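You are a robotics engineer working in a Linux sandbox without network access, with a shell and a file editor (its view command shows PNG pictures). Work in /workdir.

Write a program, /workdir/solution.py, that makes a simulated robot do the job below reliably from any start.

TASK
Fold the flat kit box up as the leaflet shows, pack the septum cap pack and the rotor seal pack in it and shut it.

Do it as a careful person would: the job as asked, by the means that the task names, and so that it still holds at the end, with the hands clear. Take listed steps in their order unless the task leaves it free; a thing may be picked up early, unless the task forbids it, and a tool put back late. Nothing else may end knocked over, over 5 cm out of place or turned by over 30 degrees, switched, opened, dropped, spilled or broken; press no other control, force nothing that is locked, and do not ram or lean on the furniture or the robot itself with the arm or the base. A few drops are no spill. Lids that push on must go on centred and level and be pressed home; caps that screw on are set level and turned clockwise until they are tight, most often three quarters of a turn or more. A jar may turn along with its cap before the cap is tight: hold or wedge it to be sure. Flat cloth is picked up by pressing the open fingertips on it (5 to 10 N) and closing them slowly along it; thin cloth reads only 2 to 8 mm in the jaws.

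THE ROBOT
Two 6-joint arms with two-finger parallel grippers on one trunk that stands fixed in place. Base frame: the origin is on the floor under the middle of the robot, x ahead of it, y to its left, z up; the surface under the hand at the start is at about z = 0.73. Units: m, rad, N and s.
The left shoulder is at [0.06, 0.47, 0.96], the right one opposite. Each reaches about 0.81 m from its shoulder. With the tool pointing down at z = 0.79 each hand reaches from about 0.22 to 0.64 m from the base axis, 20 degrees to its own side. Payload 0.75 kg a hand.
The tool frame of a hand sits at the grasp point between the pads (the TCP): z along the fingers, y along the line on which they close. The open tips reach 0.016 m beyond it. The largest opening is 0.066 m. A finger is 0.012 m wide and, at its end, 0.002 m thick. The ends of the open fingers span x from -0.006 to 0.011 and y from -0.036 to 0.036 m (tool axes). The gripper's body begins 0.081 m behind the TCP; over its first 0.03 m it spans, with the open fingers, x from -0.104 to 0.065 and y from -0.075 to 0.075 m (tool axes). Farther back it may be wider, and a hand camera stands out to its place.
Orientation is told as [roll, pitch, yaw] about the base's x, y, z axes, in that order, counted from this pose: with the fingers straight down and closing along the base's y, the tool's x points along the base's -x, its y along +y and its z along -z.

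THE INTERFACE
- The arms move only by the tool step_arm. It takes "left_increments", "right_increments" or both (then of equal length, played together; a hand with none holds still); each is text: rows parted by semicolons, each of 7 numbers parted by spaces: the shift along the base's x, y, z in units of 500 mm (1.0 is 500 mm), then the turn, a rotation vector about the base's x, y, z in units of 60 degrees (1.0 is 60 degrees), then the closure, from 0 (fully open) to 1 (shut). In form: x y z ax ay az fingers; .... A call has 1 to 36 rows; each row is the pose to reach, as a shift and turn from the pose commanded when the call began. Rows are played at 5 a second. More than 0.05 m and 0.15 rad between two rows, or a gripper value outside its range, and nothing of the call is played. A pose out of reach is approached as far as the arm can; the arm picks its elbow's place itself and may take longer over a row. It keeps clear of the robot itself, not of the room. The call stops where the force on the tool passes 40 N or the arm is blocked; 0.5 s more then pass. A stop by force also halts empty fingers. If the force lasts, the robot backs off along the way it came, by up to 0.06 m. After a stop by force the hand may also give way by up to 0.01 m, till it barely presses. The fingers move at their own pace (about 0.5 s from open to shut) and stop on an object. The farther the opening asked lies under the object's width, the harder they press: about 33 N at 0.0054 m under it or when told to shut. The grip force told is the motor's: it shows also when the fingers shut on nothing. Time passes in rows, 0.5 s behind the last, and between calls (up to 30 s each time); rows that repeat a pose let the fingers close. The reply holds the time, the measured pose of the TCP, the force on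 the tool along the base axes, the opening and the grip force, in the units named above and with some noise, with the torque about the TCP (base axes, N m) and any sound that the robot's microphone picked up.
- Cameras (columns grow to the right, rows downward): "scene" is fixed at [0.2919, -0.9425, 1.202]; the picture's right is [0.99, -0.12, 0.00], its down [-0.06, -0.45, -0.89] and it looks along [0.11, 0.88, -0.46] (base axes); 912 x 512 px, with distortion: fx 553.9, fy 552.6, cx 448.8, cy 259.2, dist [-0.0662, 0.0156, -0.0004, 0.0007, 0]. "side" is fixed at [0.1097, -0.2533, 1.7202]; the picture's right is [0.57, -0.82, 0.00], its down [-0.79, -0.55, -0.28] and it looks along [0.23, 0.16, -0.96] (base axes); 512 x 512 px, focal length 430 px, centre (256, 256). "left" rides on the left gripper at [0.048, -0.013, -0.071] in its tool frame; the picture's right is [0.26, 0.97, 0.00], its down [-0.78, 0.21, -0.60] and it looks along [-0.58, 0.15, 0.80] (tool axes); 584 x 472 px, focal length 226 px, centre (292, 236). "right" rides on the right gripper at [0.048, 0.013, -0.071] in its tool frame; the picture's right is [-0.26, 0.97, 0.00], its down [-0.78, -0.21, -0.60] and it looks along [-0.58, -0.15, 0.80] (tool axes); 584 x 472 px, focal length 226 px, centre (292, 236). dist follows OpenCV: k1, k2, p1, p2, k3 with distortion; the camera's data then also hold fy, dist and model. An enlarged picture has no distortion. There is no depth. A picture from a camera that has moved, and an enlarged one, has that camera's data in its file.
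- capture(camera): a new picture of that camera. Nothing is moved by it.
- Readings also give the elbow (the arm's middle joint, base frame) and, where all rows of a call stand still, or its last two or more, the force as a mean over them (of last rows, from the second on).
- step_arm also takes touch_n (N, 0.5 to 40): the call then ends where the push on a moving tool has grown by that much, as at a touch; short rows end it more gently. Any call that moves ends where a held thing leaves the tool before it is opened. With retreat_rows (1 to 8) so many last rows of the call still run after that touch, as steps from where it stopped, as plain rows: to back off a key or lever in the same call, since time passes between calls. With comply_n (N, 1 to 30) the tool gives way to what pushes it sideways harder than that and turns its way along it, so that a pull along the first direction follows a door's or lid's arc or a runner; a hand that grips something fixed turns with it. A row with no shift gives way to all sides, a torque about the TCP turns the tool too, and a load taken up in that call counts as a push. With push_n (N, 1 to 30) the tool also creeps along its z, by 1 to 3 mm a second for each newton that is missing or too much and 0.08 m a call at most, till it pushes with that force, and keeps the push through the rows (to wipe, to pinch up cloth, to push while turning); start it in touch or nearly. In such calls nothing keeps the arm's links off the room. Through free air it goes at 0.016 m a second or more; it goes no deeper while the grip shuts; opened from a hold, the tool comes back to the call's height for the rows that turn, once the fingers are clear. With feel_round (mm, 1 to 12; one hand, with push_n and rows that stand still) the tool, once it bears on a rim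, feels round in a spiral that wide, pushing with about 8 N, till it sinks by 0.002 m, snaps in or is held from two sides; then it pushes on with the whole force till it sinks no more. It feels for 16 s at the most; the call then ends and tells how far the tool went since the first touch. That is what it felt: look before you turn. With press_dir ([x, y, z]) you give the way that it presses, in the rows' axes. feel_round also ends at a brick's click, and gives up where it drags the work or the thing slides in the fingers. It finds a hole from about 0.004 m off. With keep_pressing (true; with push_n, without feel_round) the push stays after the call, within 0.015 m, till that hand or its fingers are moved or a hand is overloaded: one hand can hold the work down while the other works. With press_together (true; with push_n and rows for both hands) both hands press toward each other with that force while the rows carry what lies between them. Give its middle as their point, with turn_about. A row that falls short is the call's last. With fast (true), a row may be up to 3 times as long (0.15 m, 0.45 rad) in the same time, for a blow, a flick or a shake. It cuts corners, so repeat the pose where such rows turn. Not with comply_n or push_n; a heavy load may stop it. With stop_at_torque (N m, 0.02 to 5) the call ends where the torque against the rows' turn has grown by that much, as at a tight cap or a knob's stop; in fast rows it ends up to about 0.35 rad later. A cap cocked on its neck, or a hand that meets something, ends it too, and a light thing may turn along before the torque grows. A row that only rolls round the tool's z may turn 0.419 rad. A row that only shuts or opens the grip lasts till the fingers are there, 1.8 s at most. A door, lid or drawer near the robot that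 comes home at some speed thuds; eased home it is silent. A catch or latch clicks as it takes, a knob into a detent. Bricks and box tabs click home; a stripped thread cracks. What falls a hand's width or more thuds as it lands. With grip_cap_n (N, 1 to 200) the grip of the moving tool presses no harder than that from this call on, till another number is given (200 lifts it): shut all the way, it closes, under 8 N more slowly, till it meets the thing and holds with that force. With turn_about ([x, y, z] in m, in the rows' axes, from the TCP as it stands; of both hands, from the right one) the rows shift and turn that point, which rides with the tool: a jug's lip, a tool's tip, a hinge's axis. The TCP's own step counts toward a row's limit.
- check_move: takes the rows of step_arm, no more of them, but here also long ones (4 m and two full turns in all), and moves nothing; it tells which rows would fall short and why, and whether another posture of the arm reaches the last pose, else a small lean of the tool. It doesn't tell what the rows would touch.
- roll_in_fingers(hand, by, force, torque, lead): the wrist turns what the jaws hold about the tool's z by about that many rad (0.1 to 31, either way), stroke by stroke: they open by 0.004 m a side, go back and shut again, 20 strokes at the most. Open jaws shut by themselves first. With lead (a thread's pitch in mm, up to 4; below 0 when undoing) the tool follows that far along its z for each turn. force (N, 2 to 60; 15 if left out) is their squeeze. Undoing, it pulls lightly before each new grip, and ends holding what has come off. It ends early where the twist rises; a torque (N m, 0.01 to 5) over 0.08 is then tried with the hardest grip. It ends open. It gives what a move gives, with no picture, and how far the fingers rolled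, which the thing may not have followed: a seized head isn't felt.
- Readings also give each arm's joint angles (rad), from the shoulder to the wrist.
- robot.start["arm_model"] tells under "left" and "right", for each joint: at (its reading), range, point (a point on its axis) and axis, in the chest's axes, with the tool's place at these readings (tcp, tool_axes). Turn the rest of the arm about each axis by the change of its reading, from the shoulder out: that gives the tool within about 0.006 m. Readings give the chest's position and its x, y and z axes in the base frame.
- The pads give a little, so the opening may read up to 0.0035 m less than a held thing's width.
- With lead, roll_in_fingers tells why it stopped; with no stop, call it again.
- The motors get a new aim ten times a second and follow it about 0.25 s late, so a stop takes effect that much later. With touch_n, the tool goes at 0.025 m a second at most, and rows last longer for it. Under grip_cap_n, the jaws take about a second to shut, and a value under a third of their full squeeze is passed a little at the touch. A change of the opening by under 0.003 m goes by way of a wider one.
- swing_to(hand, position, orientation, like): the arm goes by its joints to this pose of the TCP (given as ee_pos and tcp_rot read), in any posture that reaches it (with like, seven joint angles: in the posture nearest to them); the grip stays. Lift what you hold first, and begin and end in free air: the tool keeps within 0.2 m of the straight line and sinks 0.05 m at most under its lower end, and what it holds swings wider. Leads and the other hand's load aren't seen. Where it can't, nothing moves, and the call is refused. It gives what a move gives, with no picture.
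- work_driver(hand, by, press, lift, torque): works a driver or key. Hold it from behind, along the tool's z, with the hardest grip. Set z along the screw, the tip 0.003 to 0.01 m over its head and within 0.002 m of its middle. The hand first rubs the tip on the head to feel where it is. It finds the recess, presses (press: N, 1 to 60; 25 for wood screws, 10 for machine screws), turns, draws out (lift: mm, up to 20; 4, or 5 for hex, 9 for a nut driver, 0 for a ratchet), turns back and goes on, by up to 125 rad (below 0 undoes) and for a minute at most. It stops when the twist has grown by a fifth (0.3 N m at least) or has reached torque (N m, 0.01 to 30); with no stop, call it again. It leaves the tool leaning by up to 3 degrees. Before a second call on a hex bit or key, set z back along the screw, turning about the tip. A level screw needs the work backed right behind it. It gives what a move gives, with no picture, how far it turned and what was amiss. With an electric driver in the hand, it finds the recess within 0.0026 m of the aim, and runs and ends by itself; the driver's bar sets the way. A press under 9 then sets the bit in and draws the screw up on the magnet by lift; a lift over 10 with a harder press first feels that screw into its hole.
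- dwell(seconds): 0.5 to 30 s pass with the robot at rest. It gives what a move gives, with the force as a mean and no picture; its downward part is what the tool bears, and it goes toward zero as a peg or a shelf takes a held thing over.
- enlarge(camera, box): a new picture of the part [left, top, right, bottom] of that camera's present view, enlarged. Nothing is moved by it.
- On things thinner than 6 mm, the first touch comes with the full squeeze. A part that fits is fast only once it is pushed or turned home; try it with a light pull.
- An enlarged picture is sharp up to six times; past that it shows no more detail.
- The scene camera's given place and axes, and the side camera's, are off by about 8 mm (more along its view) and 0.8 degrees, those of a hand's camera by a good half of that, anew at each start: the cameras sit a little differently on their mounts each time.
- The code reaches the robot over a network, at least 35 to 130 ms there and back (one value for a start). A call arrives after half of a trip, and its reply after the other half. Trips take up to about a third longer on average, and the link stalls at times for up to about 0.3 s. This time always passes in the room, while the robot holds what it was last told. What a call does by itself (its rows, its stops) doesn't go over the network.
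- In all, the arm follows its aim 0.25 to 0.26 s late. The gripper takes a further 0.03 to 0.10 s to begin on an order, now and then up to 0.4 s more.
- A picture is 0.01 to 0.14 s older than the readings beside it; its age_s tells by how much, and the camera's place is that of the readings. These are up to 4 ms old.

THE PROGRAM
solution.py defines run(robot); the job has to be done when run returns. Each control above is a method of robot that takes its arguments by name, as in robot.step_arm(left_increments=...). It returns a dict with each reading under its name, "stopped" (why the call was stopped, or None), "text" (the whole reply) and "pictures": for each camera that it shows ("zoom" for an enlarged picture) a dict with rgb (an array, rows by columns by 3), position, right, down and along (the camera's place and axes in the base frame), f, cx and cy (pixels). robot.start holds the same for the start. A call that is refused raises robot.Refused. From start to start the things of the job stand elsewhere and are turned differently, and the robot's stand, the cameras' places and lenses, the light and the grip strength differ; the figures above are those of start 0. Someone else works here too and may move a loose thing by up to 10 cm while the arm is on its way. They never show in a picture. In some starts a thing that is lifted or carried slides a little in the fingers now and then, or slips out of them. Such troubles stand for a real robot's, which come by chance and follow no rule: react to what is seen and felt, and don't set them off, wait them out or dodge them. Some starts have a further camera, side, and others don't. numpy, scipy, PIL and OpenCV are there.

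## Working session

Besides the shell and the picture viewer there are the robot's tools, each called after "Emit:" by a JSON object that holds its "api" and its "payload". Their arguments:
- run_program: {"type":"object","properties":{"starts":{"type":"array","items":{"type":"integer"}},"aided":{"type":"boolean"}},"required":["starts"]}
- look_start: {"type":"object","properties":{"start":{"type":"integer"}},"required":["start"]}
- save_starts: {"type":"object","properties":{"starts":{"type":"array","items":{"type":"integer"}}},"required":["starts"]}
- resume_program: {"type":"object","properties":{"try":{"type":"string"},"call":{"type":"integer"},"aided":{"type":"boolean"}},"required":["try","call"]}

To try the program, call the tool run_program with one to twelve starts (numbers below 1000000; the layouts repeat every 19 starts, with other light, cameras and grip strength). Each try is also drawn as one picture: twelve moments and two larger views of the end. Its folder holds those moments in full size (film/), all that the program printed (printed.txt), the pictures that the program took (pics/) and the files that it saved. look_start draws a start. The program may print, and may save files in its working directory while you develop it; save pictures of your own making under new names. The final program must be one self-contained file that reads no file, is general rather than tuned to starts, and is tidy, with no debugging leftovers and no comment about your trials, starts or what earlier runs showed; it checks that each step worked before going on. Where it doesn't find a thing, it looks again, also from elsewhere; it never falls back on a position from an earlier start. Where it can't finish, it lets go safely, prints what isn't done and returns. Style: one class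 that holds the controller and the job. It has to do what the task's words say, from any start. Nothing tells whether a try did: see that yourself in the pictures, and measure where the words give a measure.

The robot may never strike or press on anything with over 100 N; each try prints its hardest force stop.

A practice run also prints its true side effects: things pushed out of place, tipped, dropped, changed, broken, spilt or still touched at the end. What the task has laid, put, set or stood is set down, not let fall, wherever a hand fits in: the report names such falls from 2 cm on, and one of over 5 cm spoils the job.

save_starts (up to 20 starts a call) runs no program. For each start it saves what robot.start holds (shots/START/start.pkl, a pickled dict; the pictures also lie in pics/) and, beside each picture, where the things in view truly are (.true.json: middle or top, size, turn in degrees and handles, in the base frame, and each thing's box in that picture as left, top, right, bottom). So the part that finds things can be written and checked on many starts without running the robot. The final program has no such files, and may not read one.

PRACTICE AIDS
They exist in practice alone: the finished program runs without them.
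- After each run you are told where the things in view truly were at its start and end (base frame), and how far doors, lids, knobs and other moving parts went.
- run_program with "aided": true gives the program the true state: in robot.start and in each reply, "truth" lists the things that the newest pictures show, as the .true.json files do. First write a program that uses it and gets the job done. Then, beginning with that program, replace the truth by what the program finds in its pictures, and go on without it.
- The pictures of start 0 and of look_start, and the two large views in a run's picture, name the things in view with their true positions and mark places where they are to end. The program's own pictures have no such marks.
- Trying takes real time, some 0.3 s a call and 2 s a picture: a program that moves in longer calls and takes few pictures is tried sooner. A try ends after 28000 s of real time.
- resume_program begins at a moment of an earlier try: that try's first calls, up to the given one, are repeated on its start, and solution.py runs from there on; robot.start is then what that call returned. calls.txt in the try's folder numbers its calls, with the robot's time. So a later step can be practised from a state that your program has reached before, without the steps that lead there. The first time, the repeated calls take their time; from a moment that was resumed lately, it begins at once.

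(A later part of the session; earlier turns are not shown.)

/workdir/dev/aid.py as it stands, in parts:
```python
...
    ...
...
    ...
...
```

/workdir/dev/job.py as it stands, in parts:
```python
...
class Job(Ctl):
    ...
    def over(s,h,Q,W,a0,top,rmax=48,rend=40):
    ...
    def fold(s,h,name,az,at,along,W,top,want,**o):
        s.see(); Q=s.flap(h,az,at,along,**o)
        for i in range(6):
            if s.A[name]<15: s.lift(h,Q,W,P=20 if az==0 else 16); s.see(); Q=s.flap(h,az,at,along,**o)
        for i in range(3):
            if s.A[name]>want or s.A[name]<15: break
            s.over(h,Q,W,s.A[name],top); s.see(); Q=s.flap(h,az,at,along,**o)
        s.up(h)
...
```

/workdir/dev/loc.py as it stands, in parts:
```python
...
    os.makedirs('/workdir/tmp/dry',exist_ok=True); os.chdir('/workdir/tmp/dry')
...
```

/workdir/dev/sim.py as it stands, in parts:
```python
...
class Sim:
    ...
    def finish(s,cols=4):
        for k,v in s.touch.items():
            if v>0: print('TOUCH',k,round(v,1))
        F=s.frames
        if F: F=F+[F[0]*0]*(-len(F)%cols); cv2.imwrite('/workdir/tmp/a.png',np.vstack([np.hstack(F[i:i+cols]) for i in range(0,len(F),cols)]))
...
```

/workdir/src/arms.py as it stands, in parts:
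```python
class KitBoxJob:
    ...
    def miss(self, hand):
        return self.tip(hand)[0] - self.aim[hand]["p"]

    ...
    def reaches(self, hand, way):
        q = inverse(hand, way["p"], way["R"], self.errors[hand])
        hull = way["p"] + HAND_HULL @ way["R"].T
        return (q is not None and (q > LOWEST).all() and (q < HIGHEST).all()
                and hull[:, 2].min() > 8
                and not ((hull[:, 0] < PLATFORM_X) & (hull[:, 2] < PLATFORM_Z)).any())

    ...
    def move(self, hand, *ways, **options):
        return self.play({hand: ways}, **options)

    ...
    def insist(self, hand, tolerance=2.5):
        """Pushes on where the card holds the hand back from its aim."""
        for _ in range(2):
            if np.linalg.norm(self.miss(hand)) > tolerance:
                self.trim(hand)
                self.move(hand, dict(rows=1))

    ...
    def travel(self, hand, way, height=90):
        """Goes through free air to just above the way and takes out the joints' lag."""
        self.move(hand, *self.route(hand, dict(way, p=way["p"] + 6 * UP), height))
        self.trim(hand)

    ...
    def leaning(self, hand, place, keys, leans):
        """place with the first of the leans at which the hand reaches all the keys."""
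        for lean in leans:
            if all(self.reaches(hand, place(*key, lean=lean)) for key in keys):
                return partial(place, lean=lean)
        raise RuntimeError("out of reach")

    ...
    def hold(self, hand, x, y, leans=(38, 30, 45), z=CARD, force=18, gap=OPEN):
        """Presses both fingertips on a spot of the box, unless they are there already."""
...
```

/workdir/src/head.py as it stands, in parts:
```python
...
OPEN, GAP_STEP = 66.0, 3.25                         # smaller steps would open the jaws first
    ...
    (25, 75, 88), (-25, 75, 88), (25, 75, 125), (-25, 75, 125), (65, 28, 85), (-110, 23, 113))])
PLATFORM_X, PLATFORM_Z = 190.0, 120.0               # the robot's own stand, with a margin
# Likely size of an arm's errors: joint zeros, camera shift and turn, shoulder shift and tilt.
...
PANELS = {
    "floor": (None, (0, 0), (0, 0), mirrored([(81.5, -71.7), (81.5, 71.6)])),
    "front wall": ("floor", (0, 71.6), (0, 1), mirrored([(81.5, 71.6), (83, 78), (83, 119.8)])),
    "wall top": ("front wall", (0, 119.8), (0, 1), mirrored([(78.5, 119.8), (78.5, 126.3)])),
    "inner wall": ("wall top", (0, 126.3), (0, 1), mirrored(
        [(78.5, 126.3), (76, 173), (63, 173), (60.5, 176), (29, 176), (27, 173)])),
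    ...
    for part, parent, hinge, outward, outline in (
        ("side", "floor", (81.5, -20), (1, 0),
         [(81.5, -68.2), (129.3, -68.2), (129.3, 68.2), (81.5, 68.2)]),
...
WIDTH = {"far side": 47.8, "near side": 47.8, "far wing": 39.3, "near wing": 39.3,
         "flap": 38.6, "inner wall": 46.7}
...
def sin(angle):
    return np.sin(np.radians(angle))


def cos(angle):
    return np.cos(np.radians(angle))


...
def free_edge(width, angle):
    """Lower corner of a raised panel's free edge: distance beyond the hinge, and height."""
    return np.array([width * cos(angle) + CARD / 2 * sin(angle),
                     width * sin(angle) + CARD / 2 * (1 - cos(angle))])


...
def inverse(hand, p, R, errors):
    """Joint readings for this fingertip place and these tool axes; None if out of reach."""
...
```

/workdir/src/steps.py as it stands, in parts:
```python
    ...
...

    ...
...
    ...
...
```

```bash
    def across(self, hand, panel, u, z, gap, roll, **options):
        """A pad pose u beyond the panel's hinge, with the jaws closing across that hinge."""
        _, hinge, outward, _ = PANELS[panel]
        azimuth = np.degrees(np.arctan2(outward[1], outward[0]))
        return self.pad(hand, *(np.array(hinge) + np.array(outward) * u), z, azimuth, gap,
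                        roll=roll, **options)

    def crease(self, hand, panel, attempt):
        """Gives a flat panel its first bend. The inner finger presses on the card behind the
        hinge, the outer one squeezes the panel's edge, and the hand rolls over the inner one."""
        width, press, top = WIDTH[panel], 18, 46
        gap = min(OPEN, width + 22)
        inner = width + 3.5 - gap
        at = self.leaning(hand, partial(self.across, hand, panel, finger=-1),
                          [(inner, CARD, gap, -4), (inner, CARD, gap - 12, 38)], range(0, 35, 5))
        skim = (-1.5, -2.2, -1.0)[attempt % 3]      # the outer finger just clears the table
        self.travel(hand, at(inner, CARD + 1, gap, skim))
        self.move(hand, at(inner, CARD, gap, skim, speed=30),
                  at(inner, CARD, gap, skim, push=press))
        for _ in range(4):
            gap -= GAP_STEP
            self.move(hand, at(inner, CARD, gap + 1, skim, order=gap, push=press), dict(rows=1))
            if self.grip(hand) > 5:
                break
        if self.grip(hand) > 5:
            out = at(1, 0, 0, 0)["p"] - at(0, 0, 0, 0)["p"]
            edge = (self.tip(hand)[0] - at(0, 0, 0, 0)["p"]) @ out + self.width(hand) / 2
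            self.roll_up(hand, at, width, edge - width - 1, gap, press, top, attempt)
        self.move(hand, dict(gap=OPEN, force=np.zeros(6), rows=3),
                  dict(p=self.aim[hand]["p"] + 30 * UP), grip_cap_n=200)

    def roll_up(self, hand, at, width, hinge, gap, press, top, attempt):
        span = gap + 1.5
        ways = [dict(at(hinge + width - span, CARD, span, -4.2, order=gap), force=[0, 0, -press]),
                dict(rows=2)]
        for angle in (0.5, 0.5, 0.5, 3, 6, 10, 14, 18, 23, 28, 34, 40, top, top):
            if angle in (6, 23) or len(ways) == 2:
                gap -= GAP_STEP
            u, z = free_edge(width, angle)
            span = gap + 2.5
            roll = np.degrees(np.arcsin((z - CARD) / span))
            ways.append(at(hinge + u - span * cos(roll), CARD + 1.5 * sin(roll), span, roll,
                           order=gap, push=press))
        self.move(hand, *ways)

    def turn_over(self, hand, panel, start, top, gap=50, roll=-8, leans=(0, 10, 18, 26)):
        """The outer finger carries a creased panel's edge up, then pushes its face over."""
        width = WIDTH[panel]
        radius = width - 14
        u, z = free_edge(width, start)
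        bite = min(z, 14)                           # how far the fingertip is below the edge
        arc = [(radius * cos(a) + CARD / 2 * sin(a), radius * sin(a) + CARD / 2 * (1 - cos(a)), a)
               for a in np.linspace(90, top, 7) if top > 90]
        keys = [(u + 5, 0), (u + 5, 70)] + [key[:2] for key in arc]
        at = self.leaning(hand, partial(self.across, hand, panel, gap=gap, roll=roll, finger=1),
                          keys, leans)
        self.travel(hand, at(u + 5, z - bite + 3))
        bias, table = self.bias[hand], 0
        if bite < 14:
            self.move(hand, at(u + 5, 0, push=3, speed=20), dict(rows=1))
            table = self.miss(hand)[2] + 0.5
        ways = [at(u + 4, z - bite + table), at(u - 1, z - bite + table, pull=-4, rows=4)]
        for angle in range(int(start) + 4, 58, 4):
            u, z = free_edge(width, angle)
            ways.append(at(u - 1, z - bite + table, pull=-np.interp(angle, (20, 55), (4, 2)),
                           push=-1))
        ways += [at(u, z, pull=-0.75 * a / radius * sin(a), push=-0.75 * a / radius * cos(a),
                    speed=60) for u, z, a in arc]
        self.move(hand, *ways, dict(rows=1))
        if arc:
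            self.insist(hand)
        self.bias[hand] = bias
        clear = 22 if arc else width + 5
        self.move(hand, *[at(u, z, speed=100) for u, z, _ in arc[-2::-1]],
                  at(clear, radius if arc else z - bite, speed=100), at(clear, 70))

    def fold_side(self, panel, attempt):
        self.focus = -20
        self.slide_box((355, -70, 0) if panel == "far side" else (392, -70, -8), 140, -170)
        if self.fold[panel] < 5:
            self.stand_aside("left")
            return self.crease("right", panel, attempt)
        self.hold("left", 0, 50)
        self.turn_over("right", panel, self.fold[panel], 138)

    def fold_ear(self, panel, attempt):
        """Pinches an ear from above and twists it in about its hinge."""
        sx, sy = np.sign(PANELS[panel][1])
        hand, radius = ("left", 34) if sy > 0 else ("right", 30)
        self.focus = sy * 60
        self.slide_box((338, -40, 0), 110, -130)
        self.hold(*(("right", 0, -100) if sy > 0 else ("left", 0, 50)))

        def at(angle, gap=0, out=0, z=30):
            heading = self.box[2] + sy * 90 + sx * sy * angle + (180 if sx > 0 else 0)
            spot = (sx * (81.5 + out - radius * sin(angle)), sy * (68.2 + radius * cos(angle)), z)
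            return dict(p=placed(self.box, spot), R=yawed(heading) @ TOOL_DOWN, gap=gap)

        start, out = max(self.fold[panel], 0), 38 * cos(self.fold[PANELS[panel][0]])
        gap = 50 if start < 75 else 30
        self.travel(hand, at(start, gap, out))
        self.move(hand, at(start, gap, out), dict(at(start, 0, out), rows=2),
                  dict(at(start), rows=2))
        if self.width(hand) > 0.3:
            end = 152 + 3 * attempt
            self.move(hand, *[at(angle) for angle in np.linspace(start, end, 22)], dict(rows=2))
            self.move(hand, *[at(angle) for angle in np.linspace(end, 88, 10)])
        self.move(hand, dict(gap=30, rows=2), dict(p=self.aim[hand]["p"] + 55 * UP, speed=100))

    def fold_front(self, attempt):
        """Scoops the front wall up by the inner wall, then backs it with one finger while the
        other rolls the inner wall over the ears and squeezes its tabs home."""
        self.focus = 110
        self.slide_box((338, -40, 0), 110, -130)
        self.hold("right", 0, -100)
        raised, bent = self.fold["front wall"], self.fold["wall top"] + self.fold["inner wall"]
        if raised + bent < 5:
            return self.crease("left", "inner wall", attempt)
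        if raised + bent < 19:
            return self.turn_over("left", "inner wall", raised + bent, 55)

        def at(y, z, roll, gap, lean):
            return self.pad("left", 0, y, z, -90, gap, 1, roll, lean)

        def on_inner_wall(front, bend, radius):
            legs = ((48.2, front), (6.5, front + bend / 2), (radius, front + bend),
                    (CARD / 2, front + bend - 90))
            return [71.6, CARD / 2] + sum(np.array([cos(a), sin(a)]) * size for size, a in legs)

        def under_edge(front, bend):
            if front + bend >= 80:
                return on_inner_wall(front, bend, 31.7) + [1.2, -0.9]
            edge = on_inner_wall(front, bend, 46.7)
            bite = min(edge[1] - 6, 15)
            return edge + [1.5 - 0.15 * bite, -bite]

        def astride(bend, radius, z, lean):
            spot = on_inner_wall(91, bend, radius)
            dy, dz = spot - [72.5, z]
            return (*spot, np.degrees(np.arctan2(dz, -dy)), np.hypot(dy, dz), lean)

        keys = [(*under_edge(raised, bent) + [14, 0], 25, 0, 0)]
        for front, bend in np.linspace((raised, bent), (80, max(bent, 65)), 7):
            keys.append((*under_edge(front, bend), np.interp(front, (0, 60), (25, 40)),
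                         np.interp(front, (25, 70), (0, 60)), 0))
        keys.append(astride(80, 32, 28, 0))
        self.travel("left", at(*keys[0]))
        bias = self.bias["left"]
        self.move("left", *[at(*key) for key in between(keys, 8)], dict(rows=1))
        self.insist("left")
        for key in (astride(110, 29, 27, 0), astride(140, 27, 24, 8), astride(165, 26, 22, 15),
                    (65.5, 22, 0, 4, 15)):
            keys = [keys[-1], key]
            self.move("left", *[at(*key) for key in between(keys, 5)[1:]], dict(rows=2))
            self.insist("left")
        self.bias["left"] = bias
        self.move("left", at(53, 22, 0, 30, 15), dict(rows=2), at(53, 90, 0, 30, 15))

    def fold_on_lid(self, panel, attempt):
        """Lays a wing or the flap right over onto the lid, so that it springs back to upright."""
        self.focus = -200
        self.slide_box((392 if panel == "near wing" else 362, 40, 0), 0, -170, (15, 20, 10))
        if self.fold[panel] < 5:
            self.stand_aside("left")
            return self.crease("right", panel, attempt)
        self.hold("left", -25 * PANELS[panel][2][0], -143, (34,))
        self.turn_over("right", panel, self.fold[panel], 172, 30,
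                       *((-18, (0, 10)) if panel == "flap" else (-8, (15, 22, 8))))

    def on_lid(self, back, lid, distance):
        """y and z of the point on the lid's outer face at this distance from its hinge."""
        legs = ((47.8, back), (distance, back + lid), (CARD / 2, back + lid - 90))
        return [-71.7, CARD / 2] + sum(np.array([-cos(a), sin(a)]) * size for size, a in legs)

    def behind_lid(self, y, z, lean, **options):
        """The way that puts the front corners of the right fingertips at y, z."""
        way = self.pad("right", 0, y, z, gap=40, lean=lean, **options)
        return dict(way, p=placed(self.box, [0, y, z]) + 6 * way["R"][:, 0])

    def raise_back(self, attempt):
        """Lifts the lid off the table by its flap; from then on the back wall is pushed up
        from behind."""
        self.focus = -200
        self.slide_box((380, 40, 0), 0, -170, (15, 20, 10)) if self.fold["back wall"] < 8 else None
        wall = self.leaning("left", partial(self.pad, "left", azimuth=90),
                            [(0, 68.4, 30), (0, 68.4, 90)], (0, 10, 20))
        self.travel("left", wall(0, 68.4, 30, gap=36))
        self.move("left", wall(0, 68.4, 30, gap=36), dict(gap=0, rows=3), dict(force=[0, 0, -10]))
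        back, lid = self.fold["back wall"], self.fold["lid"]
        if back + lid < 8:
            def at(angle, gap, lean):
                y, z = self.on_lid(angle, 0, 131) + 23.5 * np.array([sin(angle), cos(angle)])
                return self.pad("right", 0, y, z, -90, gap, roll=min(angle, 42), lean=lean)

            at = self.leaning("right", at, [(0, 0), (42, 0), (55, 0)], (0, 10, 20, 30))
            self.travel("right", at(0, 40))
            self.move("right", at(0, 40), dict(gap=0, rows=3))
            self.move("right", *[at(angle, 0) for angle in np.linspace(0, 55, 15)], dict(rows=1))
            self.move("right", *[at(angle, 0) for angle in np.linspace(55, 22, 8)],
                      dict(gap=40, rows=2), dict(p=at(22, 0)["p"] + [0, 20, 50]))
        else:
            below = np.array([10.0, -18.0])         # the fingertips reach under the lid's end
            start = self.on_lid(back, lid, 133) + below
            keys = [start - [25, 0], start]
            for angles in np.linspace((back, lid), (max(back, 45), max(lid, 20)), 6)[1:]:
                keys.append(self.on_lid(*angles, 133) + below)
            keys += [self.on_lid(60, 22, 80), self.on_lid(75, 15, 40), self.on_lid(92, 8, 12)]
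            self.travel("right", self.behind_lid(*keys[0], 45), 170)
            bias = self.bias["right"]
            self.move("right", *[self.behind_lid(*key, 45) for key in between(keys, 12)])
            self.insist("right")
            self.bias["right"] = bias
            self.move("right", self.behind_lid(-130, 40, 45, speed=80),
                      self.behind_lid(-260, 60, 45))
        self.move("left", dict(force=np.zeros(6)), dict(gap=36, rows=2), wall(0, 68.4, 90, gap=36))

    def pack(self, name):
        self.focus = 0
        x, y, _ = placed(self.box, [PACK_PLACE[name], -2, 0])
        self.carry(name, [np.array([x, y, self.box[2] + yaw]) for yaw in (-90, 90)], CARD, 62)

    def shut(self, attempt):
        """Sweeps the lid over and down against the left fingertips, which stand before the box."""
        self.focus = 0
        self.hold("left", 0, 80, (40,), z=0, force=12)
        back, lid = self.fold["back wall"], self.fold["lid"]
        start = self.on_lid(back, lid, 55)
        keys = [start + 60 * np.array([-sin(back + lid), -cos(back + lid)]) * [1, 0.3], start]
        for angles in ((75, max(lid, 25)), (86, max(lid, 45)), (86, 60), (86, 75), (88, 85),
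                       (91, 92)):
            keys.append(self.on_lid(*angles, 55))
        self.travel("right", self.behind_lid(-260, 80, 40), 170)
        bias = self.bias["right"]
        self.move("right", self.behind_lid(*keys[0], 40),
                  *[self.behind_lid(*key, 40) for key in between(keys, 8)])
        self.insist("right")
        self.move("right", dict(force=[0, 0, -8]), dict(rows=3))
        self.bias["right"] = bias
        self.move("right", dict(force=np.zeros(6), rows=3), self.behind_lid(-30, 70, 40, speed=30),
                  self.behind_lid(-120, 150, 40))
        self.stand_aside("left")

    # ------------------------------------------------------------------ the job

    def packed(self, name):
        x, y, yaw = self.packs[name]
        x, y, _ = yawed(-self.box[2]) @ [x - self.box[0], y - self.box[1], 0]
        return abs(x - PACK_PLACE[name]) < 14 and abs(y) < 20

    def steps(self):
        """What has to be done, in order: its name, its check and one try at it."""
        fold = self.fold
        for name in PACKS:
            yield (f"move the {name} out of the way",
                   lambda: self.out_of_the_way(name, self.packs[name]),
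                   lambda attempt: self.put_aside(name))
        for panel in ("far side", "near side"):
            yield f"fold the {panel} up", lambda: fold[panel] > 58, partial(self.fold_side, panel)
        for panel in ("far back ear", "near back ear", "far front ear", "near front ear"):
            yield f"fold the {panel} in", lambda: fold[panel] > 62, partial(self.fold_ear, panel)
        yield ("roll the front wall over and lock it",
               lambda: fold["front wall"] > 82 and fold["wall top"] + fold["inner wall"] > 168,
               self.fold_front)
        for panel in ("far wing", "near wing", "flap"):
            yield f"fold the {panel} up", lambda: fold[panel] > 84, partial(self.fold_on_lid, panel)
        yield "raise the back wall", lambda: fold["back wall"] > 35, self.raise_back
        for name in PACKS:
            yield f"pack the {name}", lambda: self.packed(name), lambda attempt: self.pack(name)
        yield "shut the lid", lambda: fold["back wall"] + fold["lid"] > 174, self.shut

    def recover(self):
        """Opens the jaws, lifts both hands and has the robot put them at known poses."""
        for hand in HANDS:
            self.settle(hand, self.width(hand))
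            self.bias[hand] = np.zeros(6)
            self.holding.pop(hand, None)
            gap = min(OPEN, self.width(hand) + 15)
            for rise in (0, 0.08, 0.08):
                self.reading = self.robot.step_arm(grip_cap_n=200, **{
                    f"{hand}_increments": ";".join(f"0 0 {rise * part} 0 0 0 {1 - gap / OPEN}"
                                                   for part in (0.5, 1, 1))})
            self.swing(hand, dict(p=np.array([330, SIDE[hand] * 300, 200.0]), R=TOOL_DOWN, gap=gap))

    def swing(self, hand, way):
        p, R = forward(hand, self.solve(hand, way))
        self.reading = self.robot.swing_to(
            hand=hand, position=list((p - R @ TIP + TABLE) / 1000),
            orientation=list(Rotation.from_matrix(R @ TOOL_DOWN).as_euler("xyz")))
        self.sent[hand], self.aim[hand] = (p - R @ TIP, R), dict(way, force=np.zeros(6))

    def work_at(self, done, action, tries=8):
        for attempt in range(tries):
            if done():
                break
            try:
                action(attempt)
            except RuntimeError:
                self.recover()
            self.look()
        return done()
E
cd ../dev; cat > aid.py <<'E'
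# development harness: the job class with truth in place of vision, plus logs and recorded pictures
import numpy as np,pickle,cv2,traceback,os,sys
sys.path.insert(0,'/workdir/dev')
np.set_printoptions(precision=1,suppress=True,linewidth=200)
SRC=os.environ.get('SRC') or ('src' if os.path.isdir('src') else '/workdir/src')
def load(parts=('head','arms','steps')):
    g={}; exec(compile('\n'.join(open(f'{SRC}/{p}.py').read() for p in parts),'core','exec'),g); return g
globals().update({k:v for k,v in load().items() if k[:2]!='__'})
import box as OB, lib as OL
TN={n:n.replace('far','left').replace('near','right').replace('wing','lid wing').replace('flap','lid flap') for n in PANELS if n!='floor'}
OLD={n:k for n,t in TN.items() for k,v in OB.TRUE.items() if v==t}
PIV=dict(front=(0,71.6),top=(0,119.8),inner=(0,126.3),back=(0,-71.7),lid=(0,-119.5),side=(81.5,0),bear=(106.2,-68.2),fear=(106.2,68.2),wing=(76.8,-186.4),flap=(0,-252.4))
SHORT={n:''.join(w[0] for w in n.split()) for n in PANELS}; SHORT.update({'flap':'flap','lid':'lid','front wall':'front','back wall':'back','wall top':'top','inner wall':'in'})
def truth_pose(N):
    A={OLD[n]:N[t]['now'] for n,t in TN.items() if t in N}; F=OB.frames(A); a=[]; b=[]
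    for k,v in OB.TRUE.items():
        ch=[]; p=OB.PAN[k][0]
        while p!='base': ch.append(p); p=OB.PAN[p][0]
        if v in N and all(c in A for c in ch):
            p=PIV[k.strip('+-')]; a.append(complex(*(F[k]@[p[0]*(-1 if k[-1]=='-' else 1),p[1],1.5,1])[:2])); b.append(complex(*N[v]['pivot'][:2])*1000)
    t=N['flat kit box']; a=np.array(a+[0]); b=np.array(b+[complex(*t['centre'][:2])*1000])
    r=np.sum((b-b.mean())*np.conj(a-a.mean()))+1e4*np.exp(1j*np.radians(t['yaw']-180)); r/=abs(r); o=b.mean()-r*a.mean()
    return np.array([o.real,o.imag,np.degrees(np.angle(r))])
class Spy:
    def __init__(s,rb,job): s._rb=rb; s._job=job; s.start=rb.start; s.Refused=rb.Refused
    def __getattr__(s,k):
        f=getattr(s._rb,k)
        def g(**kw): r=f(**kw); s._job.heard(k,kw,r); return r
        return g
class Aided(KitBoxJob):
    local=False; record=True; variant={}
    def __init__(s,robot,logf=None):
        s.T={}; s.n=0; s.shown={}; s.logf=logf or open('log.txt','a'); s.tracef=open('trace.txt','w'); s.looks=[]; s.raw=robot; s.tag=''; s.t=0; s.fresh={}
        s.local=hasattr(robot,'snap'); s.note(robot.start)
        super().__init__(Spy(robot,s))
    def log(s,*a): print(*a,file=s.logf,flush=True); print('#',*a,file=s.tracef,flush=True)
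    def note(s,r):
        for t in r.get('truth') or []: s.T[t['name'].replace('flat kit box ','')]=s.fresh[t['name'].replace('flat kit box ','')]=t
    def angles(s): return {n:s.T[t]['now'] for n,t in TN.items() if t in s.T}
    def changed(s,key):
        P=s.shown.setdefault(key,{}); C={k:v for k,v in s.angles().items() if abs(v-P.get(k,0))>1.5}; P.update(C); return ' '.join(f'{SHORT[k]}={v:.0f}' for k,v in C.items())
    def heard(s,k,kw,r):
        s.n+=1; s.note(r); s.t=r.get('time_s',s.t)
        tx=' | '.join(l for l in r.get('text','').split('\n') if l and not l.startswith(('time_s','left_','right_','chest','left joints','right joints','stops so far')))
        if tx and k not in('capture','enlarge'): s.log('   TEXT',s.n,tx[:150])
    def play(s,paths,**o):
        who=[f.name for f in traceback.extract_stack() if f.filename=='core' and f.name not in('move','play','work_at','<lambda>')][-2:]
        try: return super().play(paths,**o)
        finally:
            R=yawed(s.box[2]); t=s.T.get('flat kit box'); L=f"{s.n} {'/'.join(who)}"
            for h in paths: L+=f" {h[0]} at{(R.T@(s.aim[h]['p']-[*s.box[:2],0])).round().astype(int)} e{(R.T@s.miss(h)).round().astype(int)} dR{np.degrees(R.T@rotation_vector(s.tip(h)[1]@s.aim[h]['R'].T))} F{np.linalg.norm(s.reading[h+'_contact_force']):.0f} w{s.width(h):.1f}/{s.aim[h]['gap']:.1f} g{s.grip(h):.0f}"
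            if t: L+=f" box{(R.T@(np.array(t['centre'])*1000-[*s.box[:2],732])).round().astype(int)}"+(f" tilt{t['tilt']}" if t['tilt'] else '')
            print(L.replace('[ ','[').replace('  ',' '),s.changed('trace'),file=s.tracef,flush=True)
            if s.local and s.raw.want(who): s.raw.snap(f'{s.n} {who[-1]}',(placed(s.box,s.raw.centre)+TABLE)/1000,**s.raw.view)
    def zoom(s,cam,pic,P):
        u=OL.proj(pic,(P+TABLE)/1000); d=((P+TABLE)/1000-pic['position'])@pic['along']; u=u[d>.04]; H,W=pic['rgb'].shape[:2]
        a=np.clip(u.min(0),0,[W-20,H-20]); b=np.clip(u.max(0),a+20,[W,H]); return s.robot.enlarge(camera=cam,box=[*map(float,a),*map(float,b)])['pictures']['zoom']
    def keep(s,pics,tag):
        for p in pics.values(): p['rgb']=cv2.imencode('.png',p['rgb'])[1]
        s.looks.append(dict(tag=tag,n=s.n,pics=pics,reading={k:v for k,v in s.reading.items() if k not in('pictures','truth')},errors=dict(s.errors),box=s.box.copy(),fold=dict(s.fold),packs=dict(s.packs),T=dict(s.fresh),holding=dict(s.holding)))
        pickle.dump(s.looks,open('looks.pkl','wb'))
    def truth(s):
        s.box=truth_pose(s.fresh if 'flat kit box' in s.fresh else s.T); s.fold.update(s.angles())
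        for n in PACKS:
            if n in s.T: s.packs[n]=np.array([*np.array(s.T[n]['centre'][:2])*1000,s.T[n]['yaw']])
    def position(s):
        ways={}
        for h in HANDS:
            if h in s.holding: continue
            y=max(s.focus,60) if h=='left' else min(s.focus,-20) if s.fold['back wall']<8 else -200
            if len(s.holding): y=max(y,90) if h=='left' else min(y,-40)
            ways[h]=s.route(h,s.hover(h,y),90)
        if ways: s.play(ways)
    def look(s):
        s.position(); pics={}; s.fresh={}
        if s.local: s.robot.capture(camera='scene')
        else:
            if 'side' in s.raw.start.get('pictures',{}): s.robot.capture(camera='side')
            if s.record:
                for h in HANDS: pics[h]=dict(s.robot.capture(camera=h)['pictures'][h])
                pics['scene']=dict(s.zoom('scene',s.raw.start['pictures']['scene'],placed(s.box,[(x,y,z) for x in(-150,170) for y in(-310,230) for z in(0,60)]+[(0,-150,190)])))
            else: s.robot.capture(camera='scene')
        s.truth(); s.log(f'{s.n} t={s.t:.0f} {s.tag}:',s.changed('look'),s.box.round())
        if pics: s.keep(pics,s.tag)
    def survey(s):
        s.truth()
        for h in HANDS: s.swing(h,dict(p=np.array([330,SIDE[h]*300,220.]),R=TOOL_DOWN,gap=s.aim[h]['gap']))
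        if not s.local: s.calibrate()
        s.tag='survey'; s.look()
    def calibrate(s):
        import ctl as OC
        pose=np.r_[s.box[:2]/1000,np.radians(s.box[2])]; SC=np.r_[[1]*6,[1000]*3,[1]*3,[1000]*3,1,1]
        for h in('right','left'):
            sg=SIDE[h]; y0=-70 if h=='right' else 110; obs=[]; th=np.zeros(17)
            for x,y,z,tl,az,ro in [(0,0,150,10,50,0),(-30,0,110,15,0,60),(40,20,90,25,60,120),(20,-50,80,25,130,70),(-40,-10,70,20,90,-20),(60,-20,70,30,80,-60),(-60,0,60,10,20,30),(30,0,60,30,20,80)]:
                w=dict(p=placed(s.box,[x,y0-sg*y,z]),R=OC.aim(tl,-sg*az,-sg*ro),gap=OPEN); d=(SHOULDER[h]-w['p'])*[1,1,0]; d*=10/np.linalg.norm(d)
                for i in range(30):
                    if s.reaches(h,w): break
                    w['p']=w['p']+(d if np.hypot(*(w['p']-SHOULDER[h])[:2])>480 else [8,0,4])
                else: continue
                s.move(h,*s.route(h,w,55)); s.fresh={}; pic=s.robot.capture(camera=h)['pictures'][h]; p,R=s.tcp(h); d=dict(h=h,q=s.joints(h),p=(p+TABLE)/1000,R=R,c=pic['position'])
                x0=OC.campred(d,th); x,A,I=OB.fitcam(OB.moved(pic,x0),pose,*((.004,.02) if len(obs)>3 else (.012,.07)))
                d['x']=np.r_[x0[:3]+x[:3],OL.vr(OL.rv(x[3:])@OL.rv(x0[3:]))]; d['L']=np.linalg.cholesky(np.linalg.inv(np.linalg.inv(A)+np.diag([.0005**2]*3+[.002**2]*3))).T
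                obs.append(d); qd=s.solve(h,s.aim[h])
                th=least_squares(lambda th:np.concatenate([d['L']@(OC.campred(d,th)-d['x']) for d in obs]+[th/OC.SIGC]),th,x_scale=OC.SIGC,loss='soft_l1',f_scale=2).x
                s.errors[h]=th*SC; s.aim[h]['p'],s.aim[h]['R']=forward(h,qd,s.errors[h]); s.keep({h:dict(pic)},'calib')
            s.move(h,*s.route(h,dict(p=np.array([330,sg*300,220.]),R=TOOL_DOWN,gap=OPEN),90)); s.log(h,len(obs),(th*1000).round().astype(int))
    def recover(s):
        s.log('   FAIL',traceback.format_exc().strip().split('\n')[-1][:100],[f.name for f in traceback.extract_tb(sys.exc_info()[2])][1:]); super().recover()
    def job(s,first='',last=None,tries=8,go_on=False):
        s.survey(); on=not first
        for name,done,act in s.steps():
            on=on or first in name
            if on:
                s.tag=name
                if not s.work_at(done,act,tries if 'shut' not in name else 2):
                    s.log('NOT DONE',name)
                    if not go_on: return
            if last and last in name: return
        s.log('ALL DONE')
E
cat > loc.py <<'E'
from aid import *
import sim
def local(pose,rest={},packs=None,want=lambda w:False,centre=(0,0,40),**view):
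    os.makedirs('/workdir/tmp/dry',exist_ok=True); os.chdir('/workdir/tmp/dry')
    r=sim.Sim(pose=(pose[0]/1000,pose[1]/1000,np.radians(pose[2])),rest={OLD[k]:v for k,v in rest.items()},packs=packs); r.want=want; r.view=view; r.centre=centre
    def swing_to(hand,position,orientation):
        i=list(sim.SH).index(hand); R=sim.rpy2R(orientation); g=r.aim.copy(); g[i*7:i*7+6]=sim.ik(hand,np.array(position),R); r.cmd[hand]=(np.array(position),R); r.run(1.5,g); r.run(.5); r.calls+=1; return r.out()
    r.swing_to=swing_to
    return r,Aided(r,sys.stdout)
E
cat > t1.py <<'E'
from loc import *
r,s=local((373,-91,16),packs=((.35,.176,-1.1),(.47,.15,.3)))
try: s.job(tries=4)
finally: r.finish()
E
time python t1.py 2>&1 | tail -60
```

```text
4 t=9 survey:  [373. -91.  16.]
11 t=23 move the septum cap pack out of the way:  [373. -91.  16.]
18 t=38 move the rotor seal pack out of the way:  [373. -91.  16.]
28 t=54 fold the far side up:  [357. -72.   2.]
37 t=71 fold the far side up: fs=17 [355. -73.   2.]
47 t=93 fold the far side up: fs=66 [354. -74.   2.]
58 t=111 fold the near side up:  [388. -68.  -7.]
67 t=126 fold the near side up: ns=16 [389. -68.  -7.]
   FAIL RuntimeError: out of reach ['fold_side', 'turn_over', 'leaning']
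79 t=145 fold the near side up:  [384. -62.  -6.]
88 t=159 fold the near side up:  [390. -68.  -8.]
   FAIL RuntimeError: out of reach ['fold_side', 'turn_over', 'leaning']
100 t=178 fold the near side up:  [386. -62.  -7.]
109 t=192 fold the near side up:  [391. -68.  -8.]
   FAIL RuntimeError: out of reach ['fold_side', 'turn_over', 'leaning']
121 t=211 fold the near side up:  [386. -62.  -7.]
NOT DONE fold the near side up
TOUCH (42, 'left_neck', 'right_d405') 2.9
TOUCH (43, 'left_neck', 'right_d405') 4.7
TOUCH (44, 'left_neck', 'right_d405') 6.4
TOUCH (45, 'left_neck', 'right_d405') 3.5
real	0m38.171s
user	0m37.688s
sys	0m0.125s
```

```bash
cd /workdir/src; python - <<'E'
import re
s=open('steps.py').read()
s=s.replace("start, top, gap=50, roll=-8, leans=(0, 10, 18, 26)):","start, top, roll=-7, leans=(18, 25, 12)):")
s=s.replace("gap=gap, roll=roll, finger=1),\n                          keys, leans)","gap=32, roll=roll, finger=1),\n                          keys, leans)")
s=s.replace("(392, -70, -8)","(396, -70, -6)")
s=s.replace("self.fold[panel], 172, 30,\n                       *((-18, (0, 10)) if panel == \"flap\" else (-8, (15, 22, 8))))","self.fold[panel], 172,\n                       *((-18, (0, 10)) if panel == \"flap\" else ()))")
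s=s.replace('raised + bent, 55)','raised + bent, 55, leans=(0, 10, 20))')
open('steps.py','w').write(s)
E
cd ../dev; time python t1.py 2>&1 | tail -52
```

```text
4 t=9 survey:  [373. -91.  16.]
11 t=23 move the septum cap pack out of the way:  [373. -91.  16.]
18 t=38 move the rotor seal pack out of the way:  [373. -91.  16.]
28 t=54 fold the far side up:  [357. -72.   2.]
37 t=71 fold the far side up: fs=17 [355. -73.   2.]
47 t=92 fold the far side up: fs=71 [354. -74.   2.]
58 t=109 fold the near side up:  [391. -72.  -4.]
67 t=125 fold the near side up: ns=16 [391. -72.  -4.]
   FAIL RuntimeError: out of reach ['fold_side', 'turn_over', 'leaning']
79 t=143 fold the near side up:  [386. -66.  -3.]
88 t=158 fold the near side up:  [392. -69.  -5.]
   FAIL RuntimeError: out of reach ['fold_side', 'turn_over', 'leaning']
100 t=177 fold the near side up:  [387. -63.  -4.]
109 t=191 fold the near side up:  [393. -68.  -5.]
   FAIL RuntimeError: out of reach ['fold_side', 'turn_over', 'leaning']
121 t=210 fold the near side up:  [388. -62.  -5.]
NOT DONE fold the near side up
real	0m40.718s
user	0m38.546s
sys	0m0.125s
```

```bash
cd /workdir/dev; cat > t2.py <<'E'
from loc import *
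r,s=local((391,-72,-4)); s.truth()
for lean in (0,6,12,18,25,32):
  for key in ((51,0),(51,70),(1,35),(-24,26)):
    w=s.across('right','near side',*key,32,-7,finger=1,lean=lean); q=inverse('right',w['p'],w['R'],np.zeros(17)); hull=w['p']+HAND_HULL@w['R'].T
    print(lean,key,s.reaches('right',w),(q*100).round(),hull[hull[:,0].argmin()],hull[:,2].min().round())
E
python t2.py
```

```text
0 (51, 0) False [112.  64. 175. -17.  72. -25.] [ 182.0696 -102.5     116.878 ] 80.0
0 (51, 70) True [112.  49. 173. -15.  88. -29.] [ 182.0696 -102.5     186.878 ] 150.0
0 (1, 35) True [102.  61. 164. -15.  83. -38.] [ 231.9478 -105.9879  151.878 ] 115.0
0 (-24, 26) True [ 97.  66. 158. -14.  84. -44.] [ 256.8869 -107.7318  142.878 ] 106.0
6 (51, 0) False [110.  60. 184. -13.  56. -30.] [ 181.5686 -115.4257  114.2271] 76.0
6 (51, 70) True [110.  44. 183. -11.  74. -33.] [ 181.5686 -115.4257  184.2271] 146.0
6 (1, 35) True [100.  56. 174.  -9.  69. -45.] [ 231.4468 -118.9135  149.2271] 111.0
6 (-24, 26) True [ 95.  61. 168.  -8.  69. -51.] [ 256.3859 -120.6574  140.2271] 102.0
12 (51, 0) False [108.  56. 193.  -6.  41. -38.] [ 181.2588 -127.9481  110.2459] 69.0
12 (51, 70) True [108.  39. 192.  -4.  59. -40.] [ 181.2588 -127.9481  180.2459] 139.0
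12 (1, 35) True [ 97.  52. 183.   0.  55. -55.] [ 231.137  -131.436   145.2459] 104.0
12 (-24, 26) True [ 92.  58. 177.   3.  55. -62.] [ 256.0761 -133.1799  136.2459] 95.0
18 (51, 0) False [105.  54. 201.  11.  26. -57.] [ 181.1434 -139.9302  104.9781] 61.0
18 (51, 70) True [105.  35. 200.   7.  45. -52.] [ 181.1434 -139.9302  174.9781] 131.0
18 (1, 35) True [ 94.  49. 191.  17.  41. -72.] [ 231.0216 -143.418   139.9781] 96.0
18 (-24, 26) True [ 89.  55. 185.  20.  42. -80.] [ 255.9607 -145.1619  130.9781] 87.0
25 (51, 0) False [ 102.   52.  210.   90.   12. -138.] [ 181.2562 -153.0514   97.2839] 50.0
25 (51, 70) True [102.  33. 210.  34.  29. -81.] [ 181.2562 -153.0514  167.2839] 120.0
25 (1, 35) True [  90.   47.  200.   56.   28. -113.] [ 231.1344 -156.5393  132.2839] 85.0
25 (-24, 26) True [  85.   53.  194.   59.   31. -121.] [ 256.0735 -158.2832  123.2839] 76.0
32 (51, 0) False [  98.   53.  217.  211.   20. -262.] [ 181.3703 -122.5388  114.3306] 39.0
32 (51, 70) False [  98.   31.  218.  104.   20. -153.] [ 181.3703 -122.5388  184.3306] 109.0
32 (1, 35) False [  86.   47.  207.  127.   25. -187.] [ 231.2485 -126.0266  149.3306] 74.0
32 (-24, 26) True [  81.   52.  201.  122.   28. -187.] [ 256.1876 -127.7705  140.3306] 65.0
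```

```bash
cd /workdir/src; python - <<'E'
s=open('head.py').read()
s=s.replace('("side", "floor", (81.5, -20)','("side", "floor", (81.5, -32)').replace("PLATFORM_X, PLATFORM_Z = 190.0, 120.0","PLATFORM_X, PLATFORM_Z = 196.0, 120.0")
open('head.py','w').write(s)
s=open('steps.py').read()
a=s.index("    def turn_over"); b=s.index("    def fold_side")
s=s[:a]+'''    def turn_over(self, hand, panel, start, top, roll=-5, leans=(14, 8, 20, 26, 0)):
        """The outer finger carries a creased panel's edge up, then pushes its face over."""
        width = WIDTH[panel]
        radius = width - 14
        u, z = free_edge(width, start)
        bite = min(z, 14)                           # how far the fingertip is below the edge
        angles = np.linspace(90, top, 8) if top > 90 else []
        arc = [(*free_edge(radius, a), np.interp(a, (80, 135), (OPEN, 32))) for a in angles]
        at = self.leaning(hand, partial(self.across, hand, panel, roll=roll, finger=1),
                          [(u + 5, 0, OPEN), (u + 5, 70, OPEN)] + arc, leans)
        self.travel(hand, at(u + 5, z - bite + 3, OPEN))
        bias, table = self.bias[hand], 0
        if bite < 14:
            self.move(hand, at(u + 5, 0, OPEN, push=3, speed=20), dict(rows=1))
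            table = self.miss(hand)[2] + 0.5
        ways = [at(u + 4, z - bite + table, OPEN),
                at(u - 1, z - bite + table, OPEN, pull=-4, rows=4)]
        for angle in range(int(start) + 4, 58, 4):
            u, z = free_edge(width, angle)
            ways.append(at(u - 1, z - bite + table, OPEN, push=-1,
                           pull=-np.interp(angle, (20, 55), (4, 2))))
        for key, angle in zip(arc, angles):
            spring = 0.75 * angle / radius
            ways.append(at(*key, pull=-spring * sin(angle), push=-spring * cos(angle), speed=60))
        self.move(hand, *ways, dict(rows=1))
        if arc:
            self.insist(hand)
        self.bias[hand] = bias
        clear, z = (22, radius) if arc else (width + 5, z - bite)
        self.move(hand, *[at(*key, speed=100) for key in arc[-2::-1]],
                  at(clear, z, OPEN, speed=100), at(clear, 70, OPEN))

'''+s[b:]
s=s.replace('self.hold("left", 0, 50)\n        self.turn_over("right", panel, self.fold[panel], 138)','self.hold("left", -18 * PANELS[panel][2][0], 55)\n        self.turn_over("right", panel, self.fold[panel], 138)')
s=s.replace("(396, -70, -6)","(402, -70, -5)")
open('steps.py','w').write(s)
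E
cd ../dev; time python t1.py 2>&1 | tail -52
```

```text
4 t=9 survey:  [373. -91.  16.]
11 t=23 move the septum cap pack out of the way:  [373. -91.  16.]
18 t=38 move the rotor seal pack out of the way:  [373. -91.  16.]
28 t=54 fold the far side up:  [357. -72.   2.]
37 t=71 fold the far side up: fs=17 [355. -73.   2.]
47 t=92 fold the far side up: fs=73 [353. -75.   1.]
58 t=109 fold the near side up:  [396. -72.  -3.]
67 t=124 fold the near side up: ns=16 [397. -72.  -3.]
75 t=142 fold the near side up: ns=70 [398. -73.  -3.]
86 t=159 fold the far back ear in:  [346. -43.   0.]
96 t=187 fold the far back ear in: fbe=82 [347. -45.  -0.]
105 t=201 fold the near back ear in:  [341. -40.   1.]
116 t=236 fold the near back ear in: nbe=69 [354. -43.   9.]
127 t=253 fold the far front ear in:  [340. -41.   3.]
137 t=281 fold the far front ear in: ffe=83 [340. -41.   3.]
146 t=311 fold the near front ear in: nfe=83 [343. -39.   2.]
155 t=330 roll the front wall over and lock it: in=16 [343. -39.   2.]
161 t=346 roll the front wall over and lock it: top=5 [344. -40.   2.]
latch 364.0799999983025
174 t=372 roll the front wall over and lock it: front=90 top=90 in=90 fs=89 ffe=90 ns=89 nfe=90 [344. -41.   2.]
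185 t=390 fold the far wing up:  [363.  33.   2.]
194 t=407 fold the far wing up: fw=17 [361.  32.   1.]
204 t=429 fold the far wing up: fw=97 [361.  32.   1.]
215 t=445 fold the near wing up:  [386.  38.   2.]
224 t=460 fold the near wing up: nw=17 [387.  39.   2.]
232 t=479 fold the near wing up: nw=92 [387.  39.   2.]
241 t=493 fold the flap up:  [366.  40.   1.]
250 t=514 fold the flap up: flap=17 [366.  42.   1.]
258 t=536 fold the flap up: flap=91 [367.  43.   1.]
267 t=551 raise the back wall:  [376.  41.   0.]
276 t=578 raise the back wall: back=-2 lid=18 flap=89 [375.  42.   1.]
286 t=606 raise the back wall: back=0 lid=68 nbe=78 [374.  46.   1.]
296 t=633 raise the back wall: back=6 [374.  48.   2.]
307 t=647 raise the back wall:  [380.  41.   1.]
317 t=674 raise the back wall: back=9 lid=70 [380.  43.   2.]
NOT DONE raise the back wall
TOUCH (111, 'left_d405', 'right_d405') 6.5
TOUCH (112, 'left_d405', 'right_d405') 16.9
TOUCH (113, 'left_d405', 'right_d405') 15.5
TOUCH (300, 'flap', 'right_d405') 0.4
TOUCH (301, 'flap', 'right_d405') 0.5
TOUCH (302, 'flap', 'right_d405') 0.3
TOUCH (303, 'flap', 'right_d405') 0.8
TOUCH (304, 'flap', 'right_d405') 0.4
TOUCH (305, 'flap', 'right_d405') 0.6
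real	2m19.914s
user	2m16.832s
sys	0m0.157s
```

```bash
cd /workdir/dev; sed -n '/^# 267/,/^# 286/p' ../tmp/dry/trace.txt | cut -c1-200; cat > t2.py <<'E'
from loc import *
F={'far side':89,'near side':89,'front wall':90,'wall top':90,'inner wall':90,'far front ear':90,'near front ear':90,'far back ear':83,'near back ear':83,'far wing':96,'near wing':96,'flap':96}
r,s=local((380,40,0),F,packs=((.49,.18,-1.5),(.57,.17,-1.5)),want=lambda w:w[-1] in('raise_back',),centre=(0,-100,70),az=0,el=10,half=.26)
try: s.truth(); s.raise_back(0); s.look()
finally: r.finish()
E
time python t2.py 2>&1 | tail -52; cat ../tmp/dry/trace.txt | cut -c1-200
```

```text
# 267 t=551 raise the back wall:  [376.  41.   0.]
268 raise_back/travel l at[0 68 36] e[0 0 0] dR[-0.0466 0.0095 -0.0037] F0 w36.0/36.0 g0 box[0 0 0] 
269 raise_back l at[0 68 30] e[0 -1 1] dR[-0.1171 -0.1714 -0.0793] F11 w8.7/0.0 g25 box[0 -1 0] 
270 raise_back/travel r at[ 0 -250  31] e[0 0 0] dR[0.0642 -0.0009 0.0307] F0 w40.0/40.0 g0 box[0 0 0] 
271 raise_back r at[ 0 -250  25] e[0 -1 0] dR[-0.1625 -0.0177 0.0312] F2 w2.3/0.0 g19 box[0 0 0] 
272 raise_back r at[ 0 -156 161] e[0 0 -6] dR[-0.134  0.179  0.1599] F3 w2.4/0.0 g19 box[0 -1 1] tilt1 back=12 lid=53 flap=65 nbe=71
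273 raise_back r at[ 0 -209 140] e[0 0 -1] dR[-0.051 -0.0232 0.006 ] F0 w40.0/40.0 g0 box[-1 1 0] back=-0 lid=19 flap=89 nbe=69
274 raise_back l at[0 68 90] e[-1 0 0] dR[0.0067 -0.1581 0.2749] F0 w36.0/36.0 g0 box[-1 1 0] 
275 l at[ 0 155 116] e[0 0 0] dR[0.0313 -0.0087 0.0009] F0 w66.0/66.0 g0 r at[ 0 -295 116] e[0 0 -1] dR[-0.1269 0.1336 -0.0189] F0 w66.0/66.0 g0 box[-1 1 0] 
# 276 t=578 raise the back wall: back=-2 lid=18 flap=89 [375.  42.   1.]
277 raise_back/travel l at[0 68 36] e[0 0 0] dR[-0.0021 -0.0016 -0.0003] F0 w36.0/36.0 g0 box[0 0 0] 
278 raise_back l at[0 68 30] e[0 -1 1] dR[-0.0874 -0.1456 -0.0678] F11 w8.7/0.0 g25 box[0 -1 0] 
279 raise_back/travel r at[ 0 -266  21] e[-1 0 -1] dR[-0.1181 0.2407 0.0132] F0 w40.0/40.0 g0 box[0 0 0] 
280 raise_back r at[ 0 -74 57] e[5 -1 6] dR[0.7625 0.064 -0.6107] F5 w40.0/40.0 g0 box[0 2 0] back=1 lid=126 fbe=137 fw=123 nbe=137 nw=123
281 raise_back/insist r at[ 0 -74 57] e[5 0 2] dR[0.2905 -0.215 -0.7077] F6 w39.8/40.0 g0 box[0 2 0] lid=129 fbe=140 nbe=141 nw=121
282 raise_back/insist r at[ 0 -74 57] e[4 0 1] dR[0.2133 -0.2484 -0.5823] F6 w39.8/40.0 g1 box[0 2 0] 
283 raise_back r at[ 0 -264  56] e[1 1 0] dR[0.0156 -0.1736 -0.0771] F0 w40.0/40.0 g0 box[0 3 0] back=-0 lid=68 fbe=82 fw=97 nbe=78 nw=92
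284 raise_back l at[0 68 90] e[0 0 0] dR[0.0199 -0.1638 0.1988] F0 w36.0/36.0 g0 box[0 3 0] 
285 l at[ 0 155 116] e[0 0 0] dR[0.038 -0.0006 0.0136] F0 w66.0/66.0 g0 r at[ 0 -295 116] e[0 0 -1] dR[0.0249 0.0761 0.0232] F0 w66.0/66.0 g0 box[0 3 0] 
# 286 t=606 raise the back wall: back=0 lid=68 nbe=78 [374.  46.   1.]
latch 0.0
Traceback (most recent call last):
  File "/workdir/dev/t2.py", line 4, in <module>
    try: s.truth(); s.raise_back(0); s.look()
                                     ~~~~~~^^
  File "/workdir/dev/aid.py", line 75, in look
    s.position(); pics={}; s.fresh={}
    ~~~~~~~~~~^^
  File "/workdir/dev/aid.py", line 73, in position
    if ways: s.play(ways)
             ~~~~~~^^^^^^
  File "/workdir/dev/aid.py", line 54, in play
    if s.local and s.raw.want(who): s.raw.snap(f'{s.n} {who[-1]}',(placed(s.box,s.raw.centre)+TABLE)/1000,**s.raw.view)
                   ~~~~~~~~~~^^^^^
  File "/workdir/dev/t2.py", line 3, in <lambda>
    r,s=local((380,40,0),F,packs=((.49,.18,-1.5),(.57,.17,-1.5)),want=lambda w:w[-1] in('raise_back',),centre=(0,-100,70),az=0,el=10,half=.26)
                                                                               ~^^^^
IndexError: list index out of range
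1 raise_back/travel l at[0 68 36] e[0 0 0] dR[0.0509 0.0454 -0.0115] F0 w36.0/36.0 g0 box[0 0 0] front=90 top=90 in=90 flap=96 fs=89 ffe=90 fbe=83 fw=96 ns=89 nfe=90 nbe=83 nw=96
2 raise_back l at[0 68 30] e[0 -1 0] dR[-0.2335 -0.2198 -0.0316] F11 w8.7/0.0 g25 box[0 -2 0] 
3 raise_back/travel r at[ 0 -250  31] e[0 0 1] dR[0.0313 -0.0257 -0.0114] F0 w40.0/40.0 g0 box[0 -1 0] 
4 raise_back r at[ 0 -250  25] e[0 -2 0] dR[-0.3224 0.0424 0.0413] F5 w2.3/0.0 g19 box[0 -1 0] flap=90
5 raise_back r at[ 0 -156 161] e[1 -4 -1] dR[-0.8326 0.4848 -0.2182] F3 w2.2/0.0 g19 box[0 1 0] back=31 lid=30 flap=72
6 raise_back r at[ 0 -209 140] e[0 0 -1] dR[-0.0489 -0.0268 0.0057] F0 w40.0/40.0 g0 box[0 1 0] back=2 lid=5 flap=95
7 raise_back l at[0 68 90] e[0 0 0] dR[-0.0681 -0.0865 0.2414] F0 w36.0/36.0 g0 box[0 2 0] 
8 l at[ 0 155 116] e[0 0 0] dR[0.0145 -0.0113 0.0152] F0 w66.0/66.0 g0 r at[ 0 -295 116] e[0 0 -1] dR[-0.1283 0.1282 -0.0194] F0 w66.0/66.0 g0 box[0 2 0] 
real	0m3.897s
user	0m3.909s
sys	0m0.065s
```

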